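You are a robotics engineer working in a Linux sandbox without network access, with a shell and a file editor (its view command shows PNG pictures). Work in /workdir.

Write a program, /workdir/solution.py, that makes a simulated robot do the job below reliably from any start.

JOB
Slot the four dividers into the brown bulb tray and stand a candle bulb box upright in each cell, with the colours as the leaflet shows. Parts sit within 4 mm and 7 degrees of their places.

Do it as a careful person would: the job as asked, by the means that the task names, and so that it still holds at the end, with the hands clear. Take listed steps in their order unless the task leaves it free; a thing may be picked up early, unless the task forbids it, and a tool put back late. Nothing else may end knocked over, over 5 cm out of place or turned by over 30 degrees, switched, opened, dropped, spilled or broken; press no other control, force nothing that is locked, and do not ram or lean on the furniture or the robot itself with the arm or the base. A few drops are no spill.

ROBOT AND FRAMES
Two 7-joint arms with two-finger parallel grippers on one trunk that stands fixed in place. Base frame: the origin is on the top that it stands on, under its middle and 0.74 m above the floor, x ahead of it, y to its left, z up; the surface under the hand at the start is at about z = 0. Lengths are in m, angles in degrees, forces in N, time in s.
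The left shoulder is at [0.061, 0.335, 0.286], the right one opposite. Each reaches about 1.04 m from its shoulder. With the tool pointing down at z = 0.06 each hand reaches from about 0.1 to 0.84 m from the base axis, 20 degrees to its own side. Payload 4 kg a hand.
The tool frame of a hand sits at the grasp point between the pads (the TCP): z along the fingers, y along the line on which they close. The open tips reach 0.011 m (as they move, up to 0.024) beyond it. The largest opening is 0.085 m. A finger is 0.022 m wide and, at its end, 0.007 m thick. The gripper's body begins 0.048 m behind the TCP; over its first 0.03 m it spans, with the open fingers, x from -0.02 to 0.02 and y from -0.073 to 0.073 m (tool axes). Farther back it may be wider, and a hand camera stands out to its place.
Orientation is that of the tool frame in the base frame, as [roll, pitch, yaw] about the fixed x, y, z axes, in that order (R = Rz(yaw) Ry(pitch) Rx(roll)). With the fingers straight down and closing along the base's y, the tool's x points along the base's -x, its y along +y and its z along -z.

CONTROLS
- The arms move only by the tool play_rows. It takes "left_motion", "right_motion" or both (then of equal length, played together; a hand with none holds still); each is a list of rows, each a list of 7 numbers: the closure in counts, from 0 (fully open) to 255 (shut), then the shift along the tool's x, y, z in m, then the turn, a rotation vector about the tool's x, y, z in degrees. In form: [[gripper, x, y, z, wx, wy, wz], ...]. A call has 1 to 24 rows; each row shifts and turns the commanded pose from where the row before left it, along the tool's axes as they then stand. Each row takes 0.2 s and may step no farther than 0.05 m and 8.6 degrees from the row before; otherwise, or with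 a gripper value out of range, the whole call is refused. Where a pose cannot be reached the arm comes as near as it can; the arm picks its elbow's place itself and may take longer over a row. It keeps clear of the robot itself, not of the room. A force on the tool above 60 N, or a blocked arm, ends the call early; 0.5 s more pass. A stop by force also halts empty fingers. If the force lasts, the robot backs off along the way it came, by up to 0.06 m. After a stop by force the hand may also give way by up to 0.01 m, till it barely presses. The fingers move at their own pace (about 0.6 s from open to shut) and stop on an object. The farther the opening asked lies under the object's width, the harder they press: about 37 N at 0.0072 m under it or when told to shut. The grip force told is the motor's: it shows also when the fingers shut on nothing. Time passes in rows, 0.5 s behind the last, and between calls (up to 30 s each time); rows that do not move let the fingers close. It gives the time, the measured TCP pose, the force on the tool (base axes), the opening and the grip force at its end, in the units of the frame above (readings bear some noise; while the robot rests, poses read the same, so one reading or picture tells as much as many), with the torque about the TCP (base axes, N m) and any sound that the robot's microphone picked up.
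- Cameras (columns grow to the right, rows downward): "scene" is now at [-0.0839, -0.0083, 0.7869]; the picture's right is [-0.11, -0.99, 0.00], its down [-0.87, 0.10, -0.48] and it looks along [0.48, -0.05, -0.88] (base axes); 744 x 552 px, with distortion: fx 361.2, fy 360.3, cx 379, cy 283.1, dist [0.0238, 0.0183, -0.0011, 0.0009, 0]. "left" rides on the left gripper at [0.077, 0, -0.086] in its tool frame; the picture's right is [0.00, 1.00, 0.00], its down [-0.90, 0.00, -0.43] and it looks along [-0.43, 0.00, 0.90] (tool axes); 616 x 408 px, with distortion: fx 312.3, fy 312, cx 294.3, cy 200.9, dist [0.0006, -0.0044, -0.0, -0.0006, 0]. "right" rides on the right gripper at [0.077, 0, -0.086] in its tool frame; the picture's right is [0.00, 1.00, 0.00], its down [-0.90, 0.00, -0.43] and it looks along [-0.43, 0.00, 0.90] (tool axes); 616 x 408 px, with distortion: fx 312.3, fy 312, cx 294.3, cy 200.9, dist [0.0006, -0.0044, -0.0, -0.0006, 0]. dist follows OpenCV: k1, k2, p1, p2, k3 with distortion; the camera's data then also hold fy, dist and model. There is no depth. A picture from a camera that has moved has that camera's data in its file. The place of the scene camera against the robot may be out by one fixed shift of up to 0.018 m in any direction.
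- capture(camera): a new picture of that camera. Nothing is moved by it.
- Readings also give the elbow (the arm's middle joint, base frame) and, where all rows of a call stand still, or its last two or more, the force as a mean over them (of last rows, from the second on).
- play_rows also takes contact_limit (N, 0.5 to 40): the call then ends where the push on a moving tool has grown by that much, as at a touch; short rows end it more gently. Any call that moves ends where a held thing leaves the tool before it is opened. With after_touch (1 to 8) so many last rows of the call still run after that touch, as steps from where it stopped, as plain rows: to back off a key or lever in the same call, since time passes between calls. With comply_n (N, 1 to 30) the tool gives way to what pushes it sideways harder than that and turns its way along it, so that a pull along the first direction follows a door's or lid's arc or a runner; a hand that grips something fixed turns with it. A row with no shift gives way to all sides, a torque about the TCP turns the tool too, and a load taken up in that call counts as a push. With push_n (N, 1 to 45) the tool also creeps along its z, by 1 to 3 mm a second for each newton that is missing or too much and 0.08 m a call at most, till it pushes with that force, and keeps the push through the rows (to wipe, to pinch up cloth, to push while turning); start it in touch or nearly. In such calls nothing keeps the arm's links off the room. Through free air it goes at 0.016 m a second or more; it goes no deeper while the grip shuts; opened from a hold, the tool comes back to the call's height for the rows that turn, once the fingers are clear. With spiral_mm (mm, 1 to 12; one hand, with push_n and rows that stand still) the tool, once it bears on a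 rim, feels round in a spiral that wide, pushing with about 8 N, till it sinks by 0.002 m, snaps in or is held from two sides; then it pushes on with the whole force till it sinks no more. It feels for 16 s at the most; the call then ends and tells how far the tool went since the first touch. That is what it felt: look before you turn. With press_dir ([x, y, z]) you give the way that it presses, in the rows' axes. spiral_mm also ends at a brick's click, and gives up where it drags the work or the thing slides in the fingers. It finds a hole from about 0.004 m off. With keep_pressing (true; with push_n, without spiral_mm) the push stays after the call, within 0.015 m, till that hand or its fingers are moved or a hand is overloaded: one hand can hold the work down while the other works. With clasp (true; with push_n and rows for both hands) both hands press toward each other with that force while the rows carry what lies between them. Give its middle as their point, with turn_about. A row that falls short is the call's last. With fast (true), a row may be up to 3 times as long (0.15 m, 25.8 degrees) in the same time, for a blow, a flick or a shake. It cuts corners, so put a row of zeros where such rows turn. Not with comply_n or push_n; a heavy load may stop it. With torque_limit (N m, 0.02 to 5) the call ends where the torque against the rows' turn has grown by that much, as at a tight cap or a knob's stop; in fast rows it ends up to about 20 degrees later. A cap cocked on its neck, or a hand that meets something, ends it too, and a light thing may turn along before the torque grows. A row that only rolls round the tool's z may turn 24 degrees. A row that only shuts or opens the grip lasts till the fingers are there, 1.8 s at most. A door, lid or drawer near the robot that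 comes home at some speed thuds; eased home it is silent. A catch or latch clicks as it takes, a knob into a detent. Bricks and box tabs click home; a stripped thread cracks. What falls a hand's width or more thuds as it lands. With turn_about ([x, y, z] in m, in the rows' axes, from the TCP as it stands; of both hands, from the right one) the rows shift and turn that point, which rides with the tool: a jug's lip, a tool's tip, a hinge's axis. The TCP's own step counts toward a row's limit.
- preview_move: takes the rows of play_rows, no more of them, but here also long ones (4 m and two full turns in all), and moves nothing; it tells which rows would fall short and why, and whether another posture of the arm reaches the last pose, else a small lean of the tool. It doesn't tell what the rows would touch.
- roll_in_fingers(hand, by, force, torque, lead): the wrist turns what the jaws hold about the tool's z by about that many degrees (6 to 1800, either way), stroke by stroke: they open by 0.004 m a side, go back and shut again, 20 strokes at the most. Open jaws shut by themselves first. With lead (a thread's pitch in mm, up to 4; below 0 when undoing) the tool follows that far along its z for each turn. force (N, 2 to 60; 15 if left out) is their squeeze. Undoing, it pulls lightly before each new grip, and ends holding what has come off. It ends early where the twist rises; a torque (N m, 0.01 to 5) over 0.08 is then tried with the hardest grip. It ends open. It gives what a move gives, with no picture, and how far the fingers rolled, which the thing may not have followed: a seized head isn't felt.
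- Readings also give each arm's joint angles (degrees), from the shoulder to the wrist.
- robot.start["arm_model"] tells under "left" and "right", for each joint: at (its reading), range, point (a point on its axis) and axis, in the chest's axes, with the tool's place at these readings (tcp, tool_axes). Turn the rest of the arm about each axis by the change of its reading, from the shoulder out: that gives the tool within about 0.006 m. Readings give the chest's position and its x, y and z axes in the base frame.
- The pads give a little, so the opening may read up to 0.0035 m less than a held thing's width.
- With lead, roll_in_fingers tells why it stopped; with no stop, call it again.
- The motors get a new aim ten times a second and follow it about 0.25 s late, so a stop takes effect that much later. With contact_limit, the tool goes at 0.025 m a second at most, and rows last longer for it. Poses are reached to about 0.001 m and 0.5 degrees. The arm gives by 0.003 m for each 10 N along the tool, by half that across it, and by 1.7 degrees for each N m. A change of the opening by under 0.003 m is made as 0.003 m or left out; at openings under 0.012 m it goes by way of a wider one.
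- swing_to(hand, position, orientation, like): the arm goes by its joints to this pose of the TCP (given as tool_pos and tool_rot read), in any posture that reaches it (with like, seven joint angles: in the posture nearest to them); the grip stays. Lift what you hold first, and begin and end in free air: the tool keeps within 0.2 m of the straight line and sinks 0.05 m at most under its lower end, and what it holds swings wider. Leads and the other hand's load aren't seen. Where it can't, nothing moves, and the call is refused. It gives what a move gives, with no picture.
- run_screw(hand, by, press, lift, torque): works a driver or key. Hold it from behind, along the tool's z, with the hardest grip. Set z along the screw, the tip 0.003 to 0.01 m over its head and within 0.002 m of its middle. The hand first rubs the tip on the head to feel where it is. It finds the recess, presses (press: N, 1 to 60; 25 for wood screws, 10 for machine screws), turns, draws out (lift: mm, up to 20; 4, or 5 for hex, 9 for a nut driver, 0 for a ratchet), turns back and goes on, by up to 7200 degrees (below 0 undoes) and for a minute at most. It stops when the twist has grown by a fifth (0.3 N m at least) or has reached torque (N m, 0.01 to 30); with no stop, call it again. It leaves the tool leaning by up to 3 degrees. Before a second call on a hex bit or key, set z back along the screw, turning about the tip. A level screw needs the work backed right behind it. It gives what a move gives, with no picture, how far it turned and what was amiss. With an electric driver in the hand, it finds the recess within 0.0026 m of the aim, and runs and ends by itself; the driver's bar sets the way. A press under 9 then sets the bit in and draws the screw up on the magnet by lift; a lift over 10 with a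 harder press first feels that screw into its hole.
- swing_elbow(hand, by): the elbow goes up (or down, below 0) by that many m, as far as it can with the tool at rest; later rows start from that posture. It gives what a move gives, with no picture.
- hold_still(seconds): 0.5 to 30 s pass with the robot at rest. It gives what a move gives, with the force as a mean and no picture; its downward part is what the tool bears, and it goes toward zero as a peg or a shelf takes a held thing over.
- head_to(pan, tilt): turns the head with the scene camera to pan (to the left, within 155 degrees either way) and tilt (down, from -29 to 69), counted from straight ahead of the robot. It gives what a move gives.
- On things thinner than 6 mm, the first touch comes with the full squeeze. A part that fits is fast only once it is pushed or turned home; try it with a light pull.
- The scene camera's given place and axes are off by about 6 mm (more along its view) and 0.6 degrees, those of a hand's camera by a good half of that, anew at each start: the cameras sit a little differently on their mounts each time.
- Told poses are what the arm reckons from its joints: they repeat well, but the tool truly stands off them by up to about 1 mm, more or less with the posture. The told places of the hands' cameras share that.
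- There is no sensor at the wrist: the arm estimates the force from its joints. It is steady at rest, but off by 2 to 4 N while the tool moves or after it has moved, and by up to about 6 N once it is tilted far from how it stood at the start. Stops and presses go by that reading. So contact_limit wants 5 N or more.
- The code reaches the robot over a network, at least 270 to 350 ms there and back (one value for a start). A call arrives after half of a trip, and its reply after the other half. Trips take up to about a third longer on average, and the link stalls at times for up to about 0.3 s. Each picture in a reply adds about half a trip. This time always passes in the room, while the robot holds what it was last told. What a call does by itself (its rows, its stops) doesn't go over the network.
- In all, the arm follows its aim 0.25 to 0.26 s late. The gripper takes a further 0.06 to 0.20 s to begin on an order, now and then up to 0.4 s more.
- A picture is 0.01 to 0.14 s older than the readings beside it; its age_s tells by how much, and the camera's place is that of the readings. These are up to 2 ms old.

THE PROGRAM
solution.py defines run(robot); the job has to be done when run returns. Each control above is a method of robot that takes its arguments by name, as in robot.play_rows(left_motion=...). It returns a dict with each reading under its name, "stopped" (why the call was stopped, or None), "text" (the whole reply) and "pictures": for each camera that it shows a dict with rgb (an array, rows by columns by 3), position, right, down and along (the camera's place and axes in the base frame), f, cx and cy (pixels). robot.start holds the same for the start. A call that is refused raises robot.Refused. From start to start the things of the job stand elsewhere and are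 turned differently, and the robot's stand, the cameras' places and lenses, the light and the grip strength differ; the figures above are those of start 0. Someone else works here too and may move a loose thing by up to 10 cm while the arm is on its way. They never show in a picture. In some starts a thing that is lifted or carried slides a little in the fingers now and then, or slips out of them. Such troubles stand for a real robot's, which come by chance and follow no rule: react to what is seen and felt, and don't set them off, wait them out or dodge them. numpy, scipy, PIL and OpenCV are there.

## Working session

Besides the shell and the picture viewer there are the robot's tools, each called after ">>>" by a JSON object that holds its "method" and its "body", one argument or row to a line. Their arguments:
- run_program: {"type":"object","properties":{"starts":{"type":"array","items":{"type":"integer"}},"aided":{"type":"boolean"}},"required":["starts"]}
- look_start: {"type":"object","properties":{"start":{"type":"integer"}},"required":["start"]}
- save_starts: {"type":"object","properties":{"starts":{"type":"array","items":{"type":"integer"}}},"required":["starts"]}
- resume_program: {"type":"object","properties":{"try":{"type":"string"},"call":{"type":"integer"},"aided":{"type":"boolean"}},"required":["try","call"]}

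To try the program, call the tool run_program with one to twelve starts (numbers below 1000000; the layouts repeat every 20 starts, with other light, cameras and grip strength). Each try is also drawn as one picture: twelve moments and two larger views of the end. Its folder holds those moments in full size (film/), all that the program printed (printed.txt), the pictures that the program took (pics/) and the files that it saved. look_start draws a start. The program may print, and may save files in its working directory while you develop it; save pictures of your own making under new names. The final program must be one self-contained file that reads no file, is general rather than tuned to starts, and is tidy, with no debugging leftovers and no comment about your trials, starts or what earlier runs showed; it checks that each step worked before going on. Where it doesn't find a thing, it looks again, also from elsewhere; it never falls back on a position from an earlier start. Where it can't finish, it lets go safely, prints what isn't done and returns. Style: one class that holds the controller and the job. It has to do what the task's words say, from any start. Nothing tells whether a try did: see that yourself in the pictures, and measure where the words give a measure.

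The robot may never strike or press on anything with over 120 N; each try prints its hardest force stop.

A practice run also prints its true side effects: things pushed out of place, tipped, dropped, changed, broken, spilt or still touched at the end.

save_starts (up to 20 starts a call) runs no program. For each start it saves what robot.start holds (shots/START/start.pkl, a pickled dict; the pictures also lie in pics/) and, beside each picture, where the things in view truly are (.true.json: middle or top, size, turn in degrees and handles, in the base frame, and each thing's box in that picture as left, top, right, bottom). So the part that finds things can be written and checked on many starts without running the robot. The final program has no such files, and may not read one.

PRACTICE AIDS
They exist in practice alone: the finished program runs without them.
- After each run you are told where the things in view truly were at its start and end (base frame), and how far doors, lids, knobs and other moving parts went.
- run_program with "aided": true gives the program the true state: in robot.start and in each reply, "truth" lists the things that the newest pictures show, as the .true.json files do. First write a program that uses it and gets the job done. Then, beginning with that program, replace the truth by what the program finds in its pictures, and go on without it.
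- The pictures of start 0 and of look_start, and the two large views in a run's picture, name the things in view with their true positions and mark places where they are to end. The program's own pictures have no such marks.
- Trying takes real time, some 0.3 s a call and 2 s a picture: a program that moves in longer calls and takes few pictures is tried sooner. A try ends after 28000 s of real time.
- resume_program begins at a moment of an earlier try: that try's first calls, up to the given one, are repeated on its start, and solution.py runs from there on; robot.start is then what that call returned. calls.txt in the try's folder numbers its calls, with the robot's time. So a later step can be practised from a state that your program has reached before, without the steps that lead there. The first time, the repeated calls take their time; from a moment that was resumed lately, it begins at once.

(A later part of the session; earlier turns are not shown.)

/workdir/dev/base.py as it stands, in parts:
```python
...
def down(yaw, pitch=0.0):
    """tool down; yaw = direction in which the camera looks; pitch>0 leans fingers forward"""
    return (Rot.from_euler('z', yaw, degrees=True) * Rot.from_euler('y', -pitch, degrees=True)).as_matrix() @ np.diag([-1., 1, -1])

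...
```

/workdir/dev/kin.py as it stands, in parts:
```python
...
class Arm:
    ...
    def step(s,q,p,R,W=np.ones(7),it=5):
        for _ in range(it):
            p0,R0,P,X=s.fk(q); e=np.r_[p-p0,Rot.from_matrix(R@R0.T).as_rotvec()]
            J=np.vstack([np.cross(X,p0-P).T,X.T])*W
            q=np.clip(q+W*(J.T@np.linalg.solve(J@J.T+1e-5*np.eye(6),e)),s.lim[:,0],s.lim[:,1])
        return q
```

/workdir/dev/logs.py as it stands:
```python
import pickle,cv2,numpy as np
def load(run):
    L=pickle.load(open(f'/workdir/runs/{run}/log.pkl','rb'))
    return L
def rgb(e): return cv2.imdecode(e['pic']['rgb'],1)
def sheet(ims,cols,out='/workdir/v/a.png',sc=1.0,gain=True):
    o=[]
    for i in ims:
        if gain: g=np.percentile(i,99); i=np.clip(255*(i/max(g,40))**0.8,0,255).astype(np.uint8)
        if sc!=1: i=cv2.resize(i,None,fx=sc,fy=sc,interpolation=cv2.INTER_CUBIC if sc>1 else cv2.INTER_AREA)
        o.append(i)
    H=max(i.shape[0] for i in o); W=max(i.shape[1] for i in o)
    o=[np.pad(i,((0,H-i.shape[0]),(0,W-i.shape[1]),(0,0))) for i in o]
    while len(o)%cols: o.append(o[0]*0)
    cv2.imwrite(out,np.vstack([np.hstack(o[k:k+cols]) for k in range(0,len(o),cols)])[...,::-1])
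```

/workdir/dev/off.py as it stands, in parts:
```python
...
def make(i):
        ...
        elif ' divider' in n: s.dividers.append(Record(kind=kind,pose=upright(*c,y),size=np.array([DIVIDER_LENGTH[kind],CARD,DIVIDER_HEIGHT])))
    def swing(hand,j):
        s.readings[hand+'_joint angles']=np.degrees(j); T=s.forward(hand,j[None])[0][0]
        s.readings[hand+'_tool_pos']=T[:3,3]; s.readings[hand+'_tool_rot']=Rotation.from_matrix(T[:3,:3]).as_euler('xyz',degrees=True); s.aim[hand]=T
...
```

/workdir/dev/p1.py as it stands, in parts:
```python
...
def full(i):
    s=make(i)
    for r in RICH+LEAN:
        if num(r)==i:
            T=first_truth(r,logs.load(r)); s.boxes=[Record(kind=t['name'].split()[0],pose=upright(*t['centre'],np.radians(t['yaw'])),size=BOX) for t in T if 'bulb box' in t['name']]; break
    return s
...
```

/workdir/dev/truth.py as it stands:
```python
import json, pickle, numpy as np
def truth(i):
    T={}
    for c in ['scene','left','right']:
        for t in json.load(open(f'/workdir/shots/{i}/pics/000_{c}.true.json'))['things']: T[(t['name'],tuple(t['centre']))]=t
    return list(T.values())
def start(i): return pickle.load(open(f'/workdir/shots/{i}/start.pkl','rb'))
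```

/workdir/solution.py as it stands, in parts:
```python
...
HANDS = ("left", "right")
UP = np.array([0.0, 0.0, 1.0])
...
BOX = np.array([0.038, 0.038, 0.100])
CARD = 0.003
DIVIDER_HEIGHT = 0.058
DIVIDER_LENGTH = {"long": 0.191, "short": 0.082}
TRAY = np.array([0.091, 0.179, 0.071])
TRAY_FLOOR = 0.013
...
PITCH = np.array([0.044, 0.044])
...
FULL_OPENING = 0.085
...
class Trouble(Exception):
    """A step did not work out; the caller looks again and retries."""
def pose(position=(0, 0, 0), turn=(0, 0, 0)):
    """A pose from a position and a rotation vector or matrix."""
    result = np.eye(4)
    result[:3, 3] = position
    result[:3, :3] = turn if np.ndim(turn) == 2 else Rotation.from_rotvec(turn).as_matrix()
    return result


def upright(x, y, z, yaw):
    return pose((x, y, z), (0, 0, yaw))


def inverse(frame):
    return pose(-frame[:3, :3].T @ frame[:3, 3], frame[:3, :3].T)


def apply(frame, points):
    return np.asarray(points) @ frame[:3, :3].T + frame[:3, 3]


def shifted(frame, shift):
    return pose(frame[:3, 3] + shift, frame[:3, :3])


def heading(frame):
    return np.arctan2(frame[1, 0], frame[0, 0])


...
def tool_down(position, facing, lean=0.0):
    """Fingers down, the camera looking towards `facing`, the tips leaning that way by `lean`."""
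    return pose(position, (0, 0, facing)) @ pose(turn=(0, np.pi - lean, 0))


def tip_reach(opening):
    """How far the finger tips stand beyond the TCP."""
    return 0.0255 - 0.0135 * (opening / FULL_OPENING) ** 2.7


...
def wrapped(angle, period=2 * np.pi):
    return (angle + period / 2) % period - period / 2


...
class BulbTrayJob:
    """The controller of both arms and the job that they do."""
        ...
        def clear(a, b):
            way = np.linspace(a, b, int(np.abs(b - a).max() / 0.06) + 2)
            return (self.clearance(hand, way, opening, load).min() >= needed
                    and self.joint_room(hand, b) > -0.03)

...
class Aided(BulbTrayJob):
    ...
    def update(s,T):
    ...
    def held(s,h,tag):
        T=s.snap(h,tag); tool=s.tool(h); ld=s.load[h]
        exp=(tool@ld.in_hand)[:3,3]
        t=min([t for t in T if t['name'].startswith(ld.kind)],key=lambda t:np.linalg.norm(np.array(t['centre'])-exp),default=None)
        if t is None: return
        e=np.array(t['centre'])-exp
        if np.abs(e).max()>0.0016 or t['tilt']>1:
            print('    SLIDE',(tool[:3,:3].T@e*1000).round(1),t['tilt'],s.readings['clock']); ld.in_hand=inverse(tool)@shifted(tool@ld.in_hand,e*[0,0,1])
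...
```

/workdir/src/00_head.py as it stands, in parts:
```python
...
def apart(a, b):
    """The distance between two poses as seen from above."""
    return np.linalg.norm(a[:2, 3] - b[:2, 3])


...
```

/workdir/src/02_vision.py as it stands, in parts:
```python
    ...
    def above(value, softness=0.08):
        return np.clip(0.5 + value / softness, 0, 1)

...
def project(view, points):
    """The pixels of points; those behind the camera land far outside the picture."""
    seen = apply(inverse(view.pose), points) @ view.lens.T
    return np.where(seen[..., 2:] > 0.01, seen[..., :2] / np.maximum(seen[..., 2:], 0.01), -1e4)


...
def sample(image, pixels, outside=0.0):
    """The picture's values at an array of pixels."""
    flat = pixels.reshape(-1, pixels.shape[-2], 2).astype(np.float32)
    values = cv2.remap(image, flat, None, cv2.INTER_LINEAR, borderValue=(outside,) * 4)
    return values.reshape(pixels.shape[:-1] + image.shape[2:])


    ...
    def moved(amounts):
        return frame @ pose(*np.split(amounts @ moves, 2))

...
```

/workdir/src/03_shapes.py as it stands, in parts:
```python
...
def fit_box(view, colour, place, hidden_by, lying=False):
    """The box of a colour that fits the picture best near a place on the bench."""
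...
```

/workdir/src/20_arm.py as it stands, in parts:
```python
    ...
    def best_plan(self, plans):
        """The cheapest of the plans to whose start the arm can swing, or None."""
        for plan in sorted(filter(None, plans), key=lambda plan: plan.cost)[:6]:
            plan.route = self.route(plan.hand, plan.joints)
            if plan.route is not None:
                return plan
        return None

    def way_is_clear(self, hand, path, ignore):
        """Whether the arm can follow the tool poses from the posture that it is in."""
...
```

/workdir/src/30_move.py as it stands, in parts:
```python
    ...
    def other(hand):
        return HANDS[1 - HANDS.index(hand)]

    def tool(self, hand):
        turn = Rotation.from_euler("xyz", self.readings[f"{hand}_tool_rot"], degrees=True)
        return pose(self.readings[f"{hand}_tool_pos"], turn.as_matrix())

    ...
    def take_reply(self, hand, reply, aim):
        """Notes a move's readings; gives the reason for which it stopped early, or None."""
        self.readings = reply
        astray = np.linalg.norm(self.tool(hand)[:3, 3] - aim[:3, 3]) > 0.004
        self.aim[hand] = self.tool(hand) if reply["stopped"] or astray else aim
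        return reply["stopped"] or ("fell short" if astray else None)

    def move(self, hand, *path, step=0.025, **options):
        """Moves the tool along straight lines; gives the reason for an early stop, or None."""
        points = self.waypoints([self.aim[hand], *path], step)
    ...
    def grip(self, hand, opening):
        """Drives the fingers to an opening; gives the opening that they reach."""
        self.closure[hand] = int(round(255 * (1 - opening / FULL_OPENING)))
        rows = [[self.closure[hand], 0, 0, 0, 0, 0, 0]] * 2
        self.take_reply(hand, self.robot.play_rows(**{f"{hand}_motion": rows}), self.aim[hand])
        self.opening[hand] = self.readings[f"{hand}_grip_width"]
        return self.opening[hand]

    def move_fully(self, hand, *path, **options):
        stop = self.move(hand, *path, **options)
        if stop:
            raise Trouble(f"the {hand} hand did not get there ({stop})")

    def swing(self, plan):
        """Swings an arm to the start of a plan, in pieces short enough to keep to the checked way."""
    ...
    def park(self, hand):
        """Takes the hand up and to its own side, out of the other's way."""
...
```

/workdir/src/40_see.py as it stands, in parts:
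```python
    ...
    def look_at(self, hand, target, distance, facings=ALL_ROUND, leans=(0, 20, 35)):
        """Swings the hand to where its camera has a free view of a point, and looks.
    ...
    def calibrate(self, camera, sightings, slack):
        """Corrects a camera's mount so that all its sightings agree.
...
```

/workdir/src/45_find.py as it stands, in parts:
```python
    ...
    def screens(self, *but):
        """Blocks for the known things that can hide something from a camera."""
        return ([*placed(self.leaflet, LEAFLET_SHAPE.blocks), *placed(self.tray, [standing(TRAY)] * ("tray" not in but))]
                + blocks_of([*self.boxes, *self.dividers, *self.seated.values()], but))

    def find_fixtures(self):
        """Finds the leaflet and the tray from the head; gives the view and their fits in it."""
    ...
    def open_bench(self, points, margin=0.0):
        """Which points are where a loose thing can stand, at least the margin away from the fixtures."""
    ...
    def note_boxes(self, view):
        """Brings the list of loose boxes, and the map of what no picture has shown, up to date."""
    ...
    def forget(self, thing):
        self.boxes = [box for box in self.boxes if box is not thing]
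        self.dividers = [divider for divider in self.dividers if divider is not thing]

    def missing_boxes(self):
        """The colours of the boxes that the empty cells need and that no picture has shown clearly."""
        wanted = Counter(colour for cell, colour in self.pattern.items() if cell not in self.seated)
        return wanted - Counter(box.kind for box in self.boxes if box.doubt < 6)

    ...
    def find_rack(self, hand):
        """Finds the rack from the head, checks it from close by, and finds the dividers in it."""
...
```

```bash
cd /workdir && cat > src/50_handle.py <<'E'

    # ------------------------------------------------------------------ picking up and setting down

    def plan_grasp(self, hand, choices, opening, fits_on=lambda grasp: True):
        """The best way to take a thing, or None. A choice is (extra cost, thing, grasp in its frame)."""
        self.park(self.other(hand))
        self.grip(hand, opening)
        best = None
        for extra, group in itertools.groupby(sorted(choices, key=lambda c: c[0]), lambda c: c[0]):
            if best and extra > best.cost:
                break
            plans = [best]
            for _, thing, grasp in group:
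                goal = thing.pose @ grasp
                load = Record(in_hand=inverse(grasp), size=thing.size)
                plan = self.plan(hand, [shifted(goal, 0.1 * UP), goal], opening, ignore=[thing])
                if thing.kind in COLOURS and (plan is None or plan.gap < 0.01):
                    hover = shifted(goal, 0.04 * UP - 0.09 * goal[:3, 2])
                    if self.plan(hand, [hover, shifted(goal, 0.03 * UP)], opening, load, [thing]):
                        plan = self.plan(hand, [hover, goal], opening, ignore=[thing]) or plan
                if plan and fits_on(grasp):
                    plan.cost, plan.thing, plan.grasp = plan.cost + extra, thing, grasp
                    plans.append(plan)
            best = self.best_plan(plans)
        return best

    def pick_up(self, plan, locate, close):
        """Takes a thing, looking at it twice on the way down in case it has been moved."""
        hand, thing, views = plan.hand, plan.thing, []
        opening, retreat = self.opening[hand], plan.path[0][:3, 3] - plan.path[1][:3, 3]
        self.swing(plan)
        try:
            for share in (0.45, 0.0):
                views.append(self.look(hand))
                locate(thing, views)
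                goal = thing.pose @ plan.grasp
                if not self.way_is_clear(hand, [shifted(goal, share * retreat), goal], [thing]):
                    raise Trouble("something is in the hand's way")
                self.move_fully(hand, shifted(goal, share * retreat), step=0.015, contact_limit=8)
            close(hand)
        except Trouble:
            self.grip(hand, opening)
            self.move(hand, plan.path[0])
            raise
        thing.in_hand = inverse(self.tool(hand)) @ thing.pose
        thing.in_hand[1, 3] = 0
        self.forget(thing)
        self.load[hand] = thing
        self.move_fully(hand, shifted(goal, 0.03 * UP), shifted(goal, retreat + 0.025 * UP))

    def plan_drop_off(self, hand, in_hand, targets, opening, ignore, short=0.0):
        """Plans for lowering a held thing to each of the targets, or to some way short of them."""
        plans = []
        for target in targets:
            goal = target @ inverse(in_hand)
            plan = self.plan(hand, [shifted(goal, 0.115 * UP), shifted(goal, short * UP)], opening, ignore=ignore)
            if plan:
                plan.target = target
                plans.append(plan)
        return plans

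    def carry_over(self, hand, targets, ignore, short=0.0):
        """Swings the load to above the target that suits the arm best; gives that target."""
        load = self.load[hand]
        plan = self.best_plan(self.plan_drop_off(hand, load.in_hand, targets, self.opening[hand], ignore, short))
        if plan is None:
            raise Trouble(f"the {hand} hand has no clear way for what it holds")
        self.swing(plan)
        return plan.target

    def lower(self, hand, target, short=-0.003):
        """Lowers the load until it touches; gives how far above the target it then is."""
        goal = target @ inverse(self.load[hand].in_hand)
        self.move(hand, shifted(goal, short * UP), step=0.01, contact_limit=7)
        return self.tool(hand)[2, 3] - goal[2, 3]

    def let_go(self, hand, target, opening):
        """Opens the fingers and lifts them clear; gives the thing, now standing at the target."""
        thing, self.load[hand] = self.load[hand], None
        thing.pose = target
        self.grip(hand, opening)
        self.move_fully(hand, shifted(self.aim[hand], 0.07 * UP))
        return thing

    def press_home(self, hand, top):
        """Pushes gently with the shut fingers on a point of a part that stands too high."""
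        self.grip(hand, 0)
        goal = pose(top + (tip_reach(0) - 0.002) * UP, self.aim[hand][:3, :3])
        self.move_fully(hand, shifted(goal, 0.07 * UP))
        self.move(hand, goal, step=0.01, contact_limit=12)
        self.move_fully(hand, shifted(goal, 0.07 * UP))

    def refit_tray(self, view, held):
        """Corrects the tray's pose by a view from the very posture in which the hand will work."""
        found = fit([view], MOUNTED_TRAY_SHAPE, self.tray, (0.001, 0.001, 0, 0, 0, 0.005),
                    [*self.screens("tray"), (view.carrier @ held.in_hand, held.size + 0.004)])
        change = found.pose @ inverse(self.tray)
        if found.support < 0.5 or found.count < 12 or apart(found.pose, self.tray) > 0.003:
            return np.eye(4)
        self.tray = found.pose
        return change
E
cat > src/55_dividers.py <<'E'

    # ------------------------------------------------------------------ the dividers

    def slot_pose(self, slot):
        kind, place = SLOTS[slot]
        return self.tray @ upright(0, place * PITCH[1], TRAY_FLOOR + DIVIDER_HEIGHT / 2, np.pi / 2 * (kind == "long"))

    def locate_divider(self, divider, views):
        shape = DIVIDER_SHAPES[divider.kind]
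        rack = fit(views[-1:], RACK_SHAPE, self.rack, (0.002, 0.002, 0, 0, 0, 0.02), self.screens())
        found = fit(views[-1:], shape.top, divider.pose, (0, 0.0015, 0, 0, 0, 0.015))
        if found.support < 0.4 or rack.support < 0.3 or apart(rack.pose, self.rack) > 0.004:
            raise Trouble(f"the {divider.kind} divider is no longer where it was")
        divider.pose = upright(*found.pose[:3, 3], heading(found.pose))

    def grip_divider(self, hand):
        if not CARD / 2 < self.grip(hand, 0) < 2 * CARD:
            raise Trouble("the fingers did not close on a divider")

    def slot_divider(self, slot):
        """Takes a divider from the rack and slots it into the tray."""
        kind = SLOTS[slot][0]
        if not any(divider.kind == kind for divider in self.dividers):
            self.find_rack("left")
        aside = PITCH[0] / 2 * (kind == "short")
        choices = [(abs(lean) / 10, divider, upright(0, 0, 0, facing)
                    @ tool_down((aside, 0, 0.024), 0, np.radians(lean)) @ pose((0, 0, -0.0085)))
                   for divider in self.dividers if divider.kind == kind
                   for facing in (0, np.pi) for lean in (0, 15, -15, 25, -25, 35, -35)]
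        targets = [self.slot_pose(slot) @ upright(0, 0, 0, turn) for turn in (0, np.pi)]
        ignore = ["tray", *self.seated.values()]
        for hand in HANDS:
            plan = self.plan_grasp(hand, choices, 0.02,
                                   lambda grasp: self.plan_drop_off(hand, inverse(grasp), targets, 0.014, ignore))
            if plan:
                break
        else:
            raise Trouble(f"no {kind} divider can be taken")
        self.pick_up(plan, self.locate_divider, self.grip_divider)
        target = self.carry_over(hand, targets, ignore)
        target = self.refit_tray(self.look(hand), self.load[hand]) @ target
        for along, across in ((0, 0), (2.5, 0), (-2.5, 0), (0, 1.2), (0, -1.2), (5, 0), (-5, 0)):
            tried = target @ pose((along / 1000, across / 1000, 0))
            self.move_fully(hand, shifted(tried @ inverse(self.load[hand].in_hand), 0.075 * UP))
            if self.lower(hand, tried) < 0.014:
                self.seated[slot] = self.let_go(hand, target, 0.014)
                return
            self.move_fully(hand, shifted(self.aim[hand], 0.02 * UP))
        raise Trouble(f"the {slot} does not go in")

    def divider_error(self, views, slot):
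        """How far a divider's top is above its place at the worst, or None if it is not there."""
        divider, place = self.seated[slot], self.slot_pose(slot)
        top = DIVIDER_SHAPES[divider.kind].top
        found = max((fit(views, top, shifted(place, rise * UP), (0, 0.001, 0.003, 0, 0.03, 0.03))
                     for rise in (0, 0.01, 0.02)), key=lambda found: found.support)
        if found.support < 0.4 or apart(found.pose, place) > 0.004:
            return None
        divider.pose = found.pose
        return found.pose[2, 3] + abs(found.pose[2, 0]) * divider.size[0] / 2 - place[2, 3]

    def check_dividers(self, slots):
        """Looks at dividers from two sides, and presses home those that stand proud."""
        for _ in range(3):
            middle = apply(self.tray, TRAY[2] * UP)
            views = [self.look_at("left", middle, 0.18, np.radians(facings), (15, 5))
                     for facings in ((-45, -30, -60), (135, 150, 120))]
            errors = {slot: self.divider_error(views, slot) for slot in slots}
            for slot in slots:
                if errors[slot] is None:
                    del self.seated[slot]
                    raise Trouble(f"the {slot} is not in its place")
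            proud = [slot for slot in slots if errors[slot] > 0.0035]
            if not proud:
                return
            for slot in proud:
                self.look_at("left", middle, 0.2, heading(self.slot_pose(slot)) + np.array([0, np.pi]), (0, 12))
                self.press_home("left", apply(self.slot_pose(slot), (0.02 * (slot == "long divider"), 0,
                                                                     DIVIDER_HEIGHT / 2)))
        raise Trouble(f"the {proud[0]} stands proud")
E
cat > src/60_boxes.py <<'E'

    # ------------------------------------------------------------------ the boxes

    def cell_pose(self, cell):
        row, column = cell
        return self.tray @ pose(((0.5 - row) * PITCH[0], (column - 1.5) * PITCH[1], TRAY_FLOOR + BOX[2] / 2))

    def free_turns(self, cell):
        """The turns of a box at which the fingers on its sides keep clear of the neighbouring boxes."""
        row, column = cell
        across = (1 - row, column) not in self.seated
        along = not any((row, column + side) in self.seated for side in (-1, 1))
        return [0, np.pi] * along + [np.pi / 2, -np.pi / 2] * across

    def locate_box(self, box, views):
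        expected = box.pose
        self.note_boxes(views[-1])
        found = fit_box(views[-1], box.kind, expected[:3, 3], self.screens(box))
        turn = wrapped(heading(found.pose) - heading(expected), np.pi / 2)
        if found.support < 0.45 or found.filled < 0.5:
            self.forget(box)
        if found.support < 0.45 or found.filled < 0.5 or apart(found.pose, expected) > (0.02, 0.004)[len(views) - 1]:
            raise Trouble(f"the {box.kind} box is no longer where it was")
        start = upright(*found.pose[:3, 3], heading(expected) + turn)
        box.pose = fit(views, BOX_SHAPE, start, (0.001, 0.001, 0, 0, 0, 0.02), self.screens(box)).pose

    def grip_box(self, hand):
        """Closes the fingers until they hold the box firmly, well short of crushing it."""
        for attempt in range(4):
            if attempt:
                self.grip(hand, BOX[0] + 0.006)
            self.grip(hand, BOX[0] - 0.0008 - self.squeeze[hand])
            force = self.readings[f"{hand}_grasp_force"]
            if force < 2 or 9.5 < force < 14.5:
                break
            self.squeeze[hand] = np.clip(self.squeeze[hand] * 12 / force, 0.0015, self.squeeze[hand] + 0.0015)
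        if force < 7:
            raise Trouble("the fingers did not close on a box")

    def take_box(self, boxes, depth, fits_on=lambda hand, grasp: True):
        """Takes one of the boxes by its top; gives the hand and whether it holds it straight from above."""
        choices = [(abs(lean) / 25 + 3 * (lean != 0), box, tool_down((0, 0, BOX[2] / 2 + 0.012 - depth), facing,
                                                                    np.radians(lean)) @ pose((0, 0, -0.0118)))
                   for box in boxes for facing in ALL_ROUND[::2] for lean in (0, 12, 24, 32, 40, 52, 65, -24, -40)]
        for hand in ("right", "left"):
            plan = self.plan_grasp(hand, choices, 0.056)
            if plan:
                self.pick_up(plan, self.locate_box, self.grip_box)
                box = self.load[hand]
                box.in_hand = box.in_hand @ upright(0, 0, 0, np.arctan2(-plan.grasp[0, 1], plan.grasp[1, 1]))
                return hand, plan.grasp[2, 2] < -0.99
        return None, False

    def measure_hold(self, view, box):
        """Finds how the box sits in the fingers, since it may have slid."""
        found = fit([view], BOX_SHAPE, view.carrier @ box.in_hand, (0.002, 0.0007, 0.004, 0.008, 0.03, 0.008))
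        if found.support > 0.4:
            box.in_hand = inverse(view.carrier) @ found.pose

    def set_box_aside(self, hand):
        """Stands the held box on a free spot from which it can be taken straight from above."""
        spots = BENCH[self.open_bench(BENCH, 0.06) & (self.unseen < 0.35)]
        others = [thing.pose[:3, 3] for thing in self.boxes] + [self.rack[:3, 3] + [0, -0.06, 0]]
        room = np.linalg.norm((spots[:, None] - others)[..., :2], axis=2).min(1)
        handy = np.linalg.norm(spots - self.arms["right"].shoulder * [1, 1, 0], axis=1)
        score = np.minimum(room, 0.12) - 0.3 * np.abs(handy - 0.33) - 0.05 * np.linalg.norm(spots - self.tray[:3, 3], axis=1)
        score -= 0.3 * np.maximum(np.linalg.norm(spots - self.arms[hand].shoulder * [1, 1, 0], axis=1) - 0.55, 0)
        best = spots[np.argsort(-score)[:12:3]]
        target = self.carry_over(hand, [upright(*spot[:2], BOX[2] / 2, yaw) for spot in best for yaw in ALL_ROUND], [])
        self.measure_hold(self.look(hand), self.load[hand])
        self.move_fully(hand, shifted(target @ inverse(self.load[hand].in_hand), 0.03 * UP), contact_limit=7)
        if self.lower(hand, target) > 0.012:
            raise Trouble("something is in the way of the box")
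        self.boxes.append(self.let_go(hand, target, 0.056))

    def enter_cell(self, hand, target, sides):
        """Dips one lower corner of the box into its cell, nudges that corner out to the walls, and
        straightens the box as it goes down. Backs out and gives False if it is held up."""
        side = np.round(target[:3, :3].T @ self.tray[:3, :3] @ np.r_[sides, 0])
        corner, tilt = (side - UP) * BOX / 2, np.cross(UP, side * 0.005 / BOX)
        path = [target @ pose(corner - side * inset + (TRAY[2] - TRAY_FLOOR - depth) * UP, tilt * tilted)
                @ pose(-corner) @ inverse(self.load[hand].in_hand)
                for inset, depth, tilted in ((0, -0.052, 0), (0, -0.036, 0), (0.0025, -0.008, 1), (0.0025, 0.002, 1),
                                             (-0.0012, 0.0045, 1), (-0.0002, 0.013, 1), (0, 0.025, 0))]
        if not (self.move(hand, *path[:3], step=0.005, contact_limit=7)
                or self.move(hand, *path[3:], step=0.002, contact_limit=10)):
            return True
        self.move_fully(hand, *[point for point in path[::-1] if point[2, 3] > self.tool(hand)[2, 3]], step=0.005)
        return False

    def stand_box(self, cell):
        """Takes a box of the cell's colour and stands it in the cell."""
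        colour, turns = self.pattern[cell], self.free_turns(cell)
        depth = 0.028 if turns else 0.018
        short = -0.003 if turns else depth + 0.002
        for _ in range(3):
            self.search_bench()
            hand, straight = self.take_box([box for box in self.boxes if box.kind == colour], depth)
            if hand is None:
                raise Trouble(f"no {colour} box can be taken")
            if straight and hand == "right":
                break
            self.set_box_aside(hand)
        else:
            raise Trouble(f"no {colour} box can be taken from above")
        targets = [self.cell_pose(cell) @ upright(0, 0, 0, turn) for turn in turns or ALL_ROUND[::2]]
        target = self.carry_over(hand, targets, ["tray", *self.seated.values()], short)
        row, column = cell
        inward = -1 if column == 3 else 1
        for sides in ((1 - 2 * row, inward), (1 - 2 * row, -inward), (2 * row - 1, inward), (2 * row - 1, -inward)):
            view = self.look(hand)
            self.measure_hold(view, self.load[hand])
            target = self.refit_tray(view, self.load[hand]) @ target
            if self.enter_cell(hand, target, sides):
                self.lower(hand, target, short)
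                self.seated[cell] = self.let_go(hand, target, BOX[0] + 0.008)
                return self.check_box(hand, cell)
        raise Trouble(f"the {colour} box does not go into its cell")

    def box_error(self, view, cell):
        """How far a box stands above the floor of its cell, or None if it is not there."""
        box, place = self.seated[cell], self.cell_pose(cell)
        found = max((fit([view], BOX_SHAPE, shifted(place, rise * UP), (0.0015, 0.0015, 0.005, 0, 0, 0.02),
                         self.screens(box)) for rise in (0, 0.012, 0.024)), key=lambda found: found.support)
        top = apply(found.pose, LATTICE[7::8] * (BOX - [0.008, 0.008, 0]))
        coloured = sample(view.colours[box.kind], project(view, top)[None]).mean()
        if found.support < 0.3 or coloured < 0.4 or apart(found.pose, place) > 0.005:
            return None
        return found.pose[2, 3] - place[2, 3]

    def check_box(self, hand, cell):
        """Looks at a box just placed, and presses it home if it stands proud."""
        for _ in range(3):
            error = self.box_error(self.look(hand), cell)
            if error is not None and error < 0.003:
                return
            self.press_home(hand, apply(self.cell_pose(cell), BOX[2] / 2 * UP))
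            self.grip(hand, BOX[0] + 0.008)
        if error is None:
            del self.seated[cell]
        raise Trouble(f"the box in cell {cell} does not sit right")
E
cat > src/70_job.py <<'E'

    # ------------------------------------------------------------------ the job

    def set_up(self):
        """Finds the tray, calibrates the cameras on it, reads the leaflet and finds the boxes."""
        overview, board, sheet = self.find_fixtures()
        views = self.calibrate_hand("right")
        self.leaflet = fit(views, LEAFLET_SHAPE, self.leaflet, (0.006, 0.006, 0, 0, 0, 0.02)).pose
        self.calibrate("scene", [(self.tray, board), (self.leaflet, sheet)], 1e-5)
        for view in (overview, *views):
            self.note_boxes(view)
        self.read_leaflet(overview)
        self.search_bench()
        self.calibrate_hand("left")

    def put_away(self, hand):
        """Sets down whatever the hand still holds, and lifts the hand clear."""
        load = self.load[hand]
        height = self.tool(hand)[2, 3]
        if height < 0.2:
            self.move(hand, shifted(self.aim[hand], (0.2 - height) * UP), contact_limit=12)
        if self.load[hand] is None:
            return
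        if load.kind in COLOURS:
            self.set_box_aside(hand)
        else:
            target = self.carry_over(hand, [load.pose], ["rack"])
            if self.lower(hand, target) > 0.014:
                raise Trouble("the divider does not go back into the rack")
            self.let_go(hand, target, 0.02)

    def persist(self, step, *details):
        """Does a step; after a mishap it frees the hands, looks at the bench again and retries."""
        for tries_left in range(5, -1, -1):
            try:
                return step(*details)
            except Trouble as trouble:
                if not tries_left:
                    raise
                print(f"Trying again: {trouble}")
            with contextlib.suppress(Trouble):
                for hand in HANDS:
                    self.put_away(hand)
                self.dividers = []
                self.unseen = np.maximum(self.unseen, 0.3)
                if self.pattern:
                    self.note_boxes(self.overview())

    def fit_dividers(self):
        """Slots in the long divider and then the short ones, checking each kind before going on."""
        for kind in DIVIDER_LENGTH:
            slots = [slot for slot in SLOTS if SLOTS[slot][0] == kind]
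            for slot in slots:
                if slot not in self.seated:
                    self.persist(self.slot_divider, slot)
            self.check_dividers(slots)

    def fill_cells(self):
        """Fills the back row and then the front row, and checks the full tray."""
        for cell in FILLING_ORDER:
            if cell not in self.seated:
                self.persist(self.stand_box, cell)

    def work(self):
        try:
            for hand in HANDS:
                self.move(hand, shifted(self.aim[hand], max(0.37 - self.aim[hand][2, 3], 0.01) * UP))
            self.persist(self.set_up)
            self.fit_dividers()
            self.fill_cells()
            print("Done: the dividers and the boxes are in the tray.")
        except (Trouble, self.robot.Refused) as trouble:
            undone = [slot for slot in SLOTS if slot not in self.seated]
            undone += [f"box {column + 1} of the {('back', 'front')[row]} row"
                       for row, column in CELLS if (row, column) not in self.seated]
            print(f"Stopped: {trouble}. Not done: {', '.join(undone) or 'the last check'}.")
        for hand in HANDS:
            with contextlib.suppress(Trouble, self.robot.Refused):
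                self.put_away(hand)
                self.park(hand)


def run(robot):
    BulbTrayJob(robot).work()
E
python3 - <<'E'
f='/workdir/src/30_move.py'; s=open(f).read()
s=s.replace('''        """Notes a move's readings; gives the reason for which it stopped early, or None."""
        self.readings = reply
''','''        """Notes a move's readings; gives the reason for which it stopped early, or None."""
        self.readings = reply
        load = self.load[hand]
        if load and ("left the tool" in (reply["stopped"] or "") or reply[f"{hand}_grasp_force"] < 2
                     or reply[f"{hand}_grip_width"] < CARD / 3):
            self.load[hand], self.aim[hand] = None, self.tool(hand)
            raise Trouble(f"the {load.kind} part slipped out of the fingers")
''')
s=s.replace('''        self.closure[hand] = int(round(255 * (1 - opening / FULL_OPENING)))
        rows = [[self.closure[hand], 0, 0, 0, 0, 0, 0]] * 2
        self.take_reply(hand, self.robot.play_rows(**{f"{hand}_motion": rows}), self.aim[hand])
''','''        closure = int(round(255 * (1 - opening / FULL_OPENING)))
        if closure != self.closure[hand]:
            self.closure[hand] = closure
            reply = self.robot.play_rows(**{f"{hand}_motion": [[closure, 0, 0, 0, 0, 0, 0]] * 2})
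            self.take_reply(hand, reply, self.aim[hand])
''')
open(f,'w').write(s)
E
cat > dev/logger.py <<'E'


# ---- development wrapper: logs pictures, truth and steps
import pickle, time, traceback, functools, inspect
np.set_printoptions(suppress=True,linewidth=200,precision=2)
class Dev(BulbTrayJob):
    log=[]; truth=[]; depth=0
    def say(s,*a): print('%6.1f'%s.readings['clock'],*a)
    def look(s,camera):
        cap=s.robot.capture; got={}
        def spy(camera): r=cap(camera=camera); got.update(r); return r
        real=s.robot; s.robot=Record(capture=spy)
        try: v=super().look(camera)
        finally: s.robot=real
        p=dict(got['pictures'][camera]); p['rgb']=cv2.imencode('.png',p['rgb'])[1]; s.truth=got.get('truth',[]); v.truth=s.truth; v.n=len(s.log)
        tag=' '.join(f.function for f in inspect.stack()[1:4] if f.function not in('wrap','look_at','overview','persist'))
        state=pickle.dumps({k:getattr(s,k) for k in ('mounts','tray','rack','leaflet','boxes','dividers','seated','load','pattern','wall','unseen','casts')})
        s.log.append(dict(tag=tag,cam=camera,pic=p,truth=s.truth,state=state,read={k:v for k,v in s.readings.items() if k not in('pictures','truth')}))
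        return v
    def off(s,P,name,period=np.pi,frame=None):
        T=[t for t in s.truth if name in t['name']]
        if not T: return 'no truth'
        t=min(T,key=lambda t:np.linalg.norm(P[:3,3]-t['centre'])); d=P[:3,3]-t['centre']
        if frame is not None: d=frame[:3,:3].T@d
        return '%s yaw %.1f tilt %.1f/%s'%((d*1000).round(1),np.degrees(wrapped(heading(P)-np.radians(t['yaw']),period)),np.degrees(np.arccos(min(1,P[2,2]))),t['tilt'])
    def calibrate_hand(s,h):
        V=super().calibrate_hand(h); s.say('cal',h,len(V),'tray',s.off(s.tray@pose((0,0,0.04)),'brown bulb tray',np.pi/2),'mount',((s.mounts[h]-CAMERA_MOUNT)[:3,3]*1000).round(1)); return V
    def read_leaflet(s,v): super().read_leaflet(v); s.say('pattern',''.join(s.pattern[c][0] for c in CELLS),'boxes',len(s.boxes))
    def search_bench(s):
        n=len(s.log); super().search_bench()
        if len(s.log)>n: s.say('searched',len(s.log)-n,'missing',dict(s.missing_boxes()),'boxes',len(s.boxes))
    def find_dividers(s,*a):
        super().find_dividers(*a); s.say('rack',s.off(s.rack@pose((0,0,.013)),'rack',np.pi/2),[(d.kind,s.off(d.pose,' divider',frame=d.pose)) for d in s.dividers])
    def pick_up(s,plan,*a):
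        try: super().pick_up(plan,*a)
        finally: s.say(' pick',plan.hand,plan.thing.kind,plan.thing.pose[:2,3].round(2),'lean %.0f gap %.3f'%(np.degrees(np.arccos(-plan.grasp[2,2].clip(-1,1))),plan.gap),s.off(plan.thing.pose,plan.thing.kind+' ',np.pi/2,plan.thing.pose@plan.grasp),'F',s.readings[plan.hand+'_grasp_force'],'#',len(s.log)-1)
    def measure_hold(s,view,box):
        a=view.carrier@box.in_hand; super().measure_hold(view,box); b=view.carrier@box.in_hand
        s.say('   hold was',s.off(a,box.kind+' c',np.pi/2,a),'now',s.off(b,box.kind+' c',np.pi/2,a),'#',view.n)
    def refit_tray(s,view,held):
        c=super().refit_tray(view,held); s.say('   tray',s.off(s.tray@pose((0,0,0.04)),'brown bulb tray',np.pi/2),'kept' if np.allclose(c,np.eye(4)) else '',*(['card',s.off(view.carrier@held.in_hand,held.kind+' d',np.pi,view.carrier@held.in_hand)] if held.kind not in COLOURS else [])); return c
    def lower(s,hand,target,*a):
        r=super().lower(hand,target,*a)
        if r>(a[0] if a else 0)+0.004: s.say('   lowered to',round(r*1000,1))
        return r
    def enter_cell(s,*a):
        r=super().enter_cell(*a)
        if not r: s.say('   BLOCKED',a[2])
        return r
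    def move(s,hand,*p,**o):
        r=super().move(hand,*p,**o)
        if r and (o.get('contact_limit')!=7 or 'force on the tool' not in r): s.say('   stop',r[:90],s.tool(hand)[:3,3],s.readings[hand+'_ft_force'])
        return r
    def take_reply(s,hand,reply,aim):
        h=[l for l in reply['text'].split('\n') if 'heard' in l]
        if h: s.say('HEARD',h)
        return super().take_reply(hand,reply,aim)
    def press_home(s,*a): s.say('   PRESS'); super().press_home(*a)
    def divider_error(s,views,slot):
        e=super().divider_error(views,slot); s.say('   check',slot,e if e is None else round(e*1000,1),s.off(s.slot_pose(slot),' divider')); return e
    def box_error(s,view,cell):
        e=super().box_error(view,cell); s.say('   check',cell,e if e is None else round(e*1000,1),s.off(s.cell_pose(cell),'bulb box',np.pi/2),'#',view.n); return e
#HOOKS
def run(robot):
    j=Dev(robot); t=time.process_time()
    try: j.work()
    finally: pickle.dump(j.log,open('log.pkl','wb')); print('cpu',round(time.process_time()-t),'pictures',len(j.log),'clock',j.readings['clock'])
E
cat > dev/build.sh <<'E'
#!/bin/bash
# usage: build.sh [dev [hookfile]]
cd /workdir
cat src/*.py > solution.py
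if [ "$1" = dev ]; then
  if [ -n "$2" ]; then sed "/^#HOOKS/r $2" dev/logger.py >> solution.py; else cat dev/logger.py >> solution.py; fi
fi
python3 -m pyflakes solution.py 2>/dev/null | grep -v "redefinition of unused 'run'"; python3 -c "import ast;ast.parse(open('solution.py').read())"; wc -l solution.py
E
chmod +x dev/build.sh; dev/build.sh dev; python3 dev/p1.py | awk '{print}' | grep -c True;  python3 dev/p1.py | sed -n 21,50p
```

```text
1575 solution.py
0Traceback (most recent call last):
  File "/workdir/dev/p1.py", line 9, in <module>
    s=full(13)
  File "/workdir/dev/p1.py", line 3, in full
    s=make(i)
  File "<string>", line 21, in make
  File "<string>", line 851, in park
TypeError: make.<locals>.swing() missing 1 required positional argument: 'j'
Traceback (most recent call last):
  File "/workdir/dev/p1.py", line 9, in <module>
    s=full(13)
  File "/workdir/dev/p1.py", line 3, in full
    s=make(i)
  File "<string>", line 21, in make
  File "<string>", line 851, in park
TypeError: make.<locals>.swing() missing 1 required positional argument: 'j'
```

```bash
cd /workdir && sed -i 's/    def swing(hand,j):/    def swing(p):\n        hand,j=p.hand,p.joints/' dev/off.py && cat > dev/p2.py <<'E'
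import sys; __name__='x'; exec(open('/workdir/dev/p1.py').read())
import time
for i in eval(sys.argv[1]):
    s=full(i); s.grip=lambda h,o: s.opening.__setitem__(h,o); t=time.time(); o=[]
    def pick(plan,*a): o.append('%s%.0f/%d/%.0f'%(plan.hand[0],np.degrees(np.arccos(-plan.grasp[2,2].clip(-1,1))),len(plan.route),plan.gap*1000)); raise Trouble('x')
    s.pick_up=pick
    for slot in ('long divider','left divider','right divider'):
        try: s.slot_divider(slot)
        except Trouble as e:
            if str(e)!='x': o.append('NONE')
    o.append('|')
    for b in list(s.boxes):
        try: s.take_box([b],0.028); o.append('NONE%s'%b.pose[:2,3].round(2))
        except Trouble as e:
            if str(e)!='x': o.append(str(e))
    print(i,*o,round(time.time()-t,1))
E
python3 dev/p2.py "range(0,20,2)" > v/o1.txt & python3 dev/p2.py "range(1,20,2)"; wait; cat v/o1.txt
```

```text
1 l0/1/13 l0/1/13 l0/1/13 | r0/1/51 r0/1/35 r12/1/51 r32/1/13 r0/1/3 r0/1/49 r0/1/23 r0/1/60 3.1
3 l0/1/13 l0/1/13 l0/1/13 | r0/1/38 r0/1/63 r0/1/38 r0/1/29 r0/1/29 r0/1/39 r12/1/59 r0/1/31 3.1
5 l0/1/13 l0/1/13 l0/1/13 | r0/1/35 r0/1/44 r12/1/13 r0/1/48 r0/1/74 r0/1/56 r0/1/37 r24/1/34 3.3
7 l0/1/14 l0/1/13 l0/1/13 | r0/1/44 r12/1/49 r0/1/50 r0/1/48 r0/1/60 r0/1/30 r0/1/72 r24/1/33 4.3
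9 l0/1/13 l0/1/13 l0/1/13 | r24/1/39 r12/2/59 r12/1/37 r0/1/48 r0/1/33 r0/1/44 r0/1/35 r0/1/10 5.5
11 l0/1/13 l0/1/13 l0/1/13 | r0/1/59 r0/1/21 r0/1/55 r40/1/5 r0/1/63 r0/1/40 r0/1/45 r0/1/30 2.9
13 l15/1/13 l0/1/13 l25/1/12 | r0/1/70 r0/1/34 r24/1/15 r0/1/61 r0/1/53 r32/1/25 r12/1/39 r24/1/36 6.1
15 l0/1/13 l0/1/13 l0/1/13 | r0/1/27 r0/1/71 r0/1/16 r0/1/42 r24/1/24 r0/1/46 r0/1/8 r24/1/45 3.9
17 l0/1/14 l0/1/13 l0/1/13 | r0/1/47 r32/1/20 r0/1/49 r0/1/32 r12/1/45 r24/2/13 r0/1/49 r0/1/39 5.3
19 l0/1/14 l0/1/14 l0/1/14 | r0/1/41 r24/1/37 r0/1/34 r0/1/68 r0/1/60 r0/1/49 r0/1/44 r12/1/42 1.9
0 l0/1/13 l0/1/13 l0/1/13 | r0/1/43 r12/1/45 r0/1/33 r24/1/18 r0/1/58 r0/1/55 r0/1/46 r0/1/64 2.7
2 l0/1/14 l0/1/13 l0/1/13 | r0/1/42 r24/1/24 r0/1/37 r0/1/27 r32/1/13 r0/1/10 r0/1/59 r12/1/42 3.8
4 l0/1/14 l15/1/14 l15/1/14 | r0/1/42 r0/1/32 r0/1/58 r0/1/32 r0/1/43 r0/1/47 r0/1/41 r40/1/15 2.9
6 l0/1/13 l0/1/13 l0/1/13 | r0/1/60 r0/1/11 r24/1/35 r0/1/40 r0/1/71 r0/1/23 r0/1/57 r0/1/49 4.8
8 l0/1/14 l0/1/13 l0/1/13 | r12/1/41 r0/1/37 r0/1/43 r0/1/47 r24/1/28 r0/1/15 r0/1/41 r0/1/35 2.1
10 l0/1/14 l0/1/13 l0/1/13 | r0/1/16 r0/1/24 r0/1/26 r0/1/38 r12/1/34 r0/1/33 r0/1/33 r0/1/59 2.8
12 l0/1/14 l15/1/13 l15/1/13 | NONE[-0.03 -0.27] r12/1/12 r0/1/18 r0/1/50 r24/1/20 r0/1/53 r0/1/26 r12/1/49 16.5
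14 l0/1/13 l0/1/13 l0/1/13 | r12/1/48 r0/1/60 r0/1/51 r0/1/38 r24/1/37 r12/1/40 r0/1/25 r0/1/58 4.4
16 l0/1/13 l0/1/13 l0/1/13 | r0/1/38 r0/1/34 r0/1/58 r0/1/39 r0/1/36 r0/1/71 r12/1/73 r24/1/28 2.5
18 l0/1/13 l0/1/13 l0/1/13 | r24/1/27 r24/1/23 r0/1/52 r0/1/61 r24/1/46 r0/1/39 r0/1/49 r0/1/57 2.7
```

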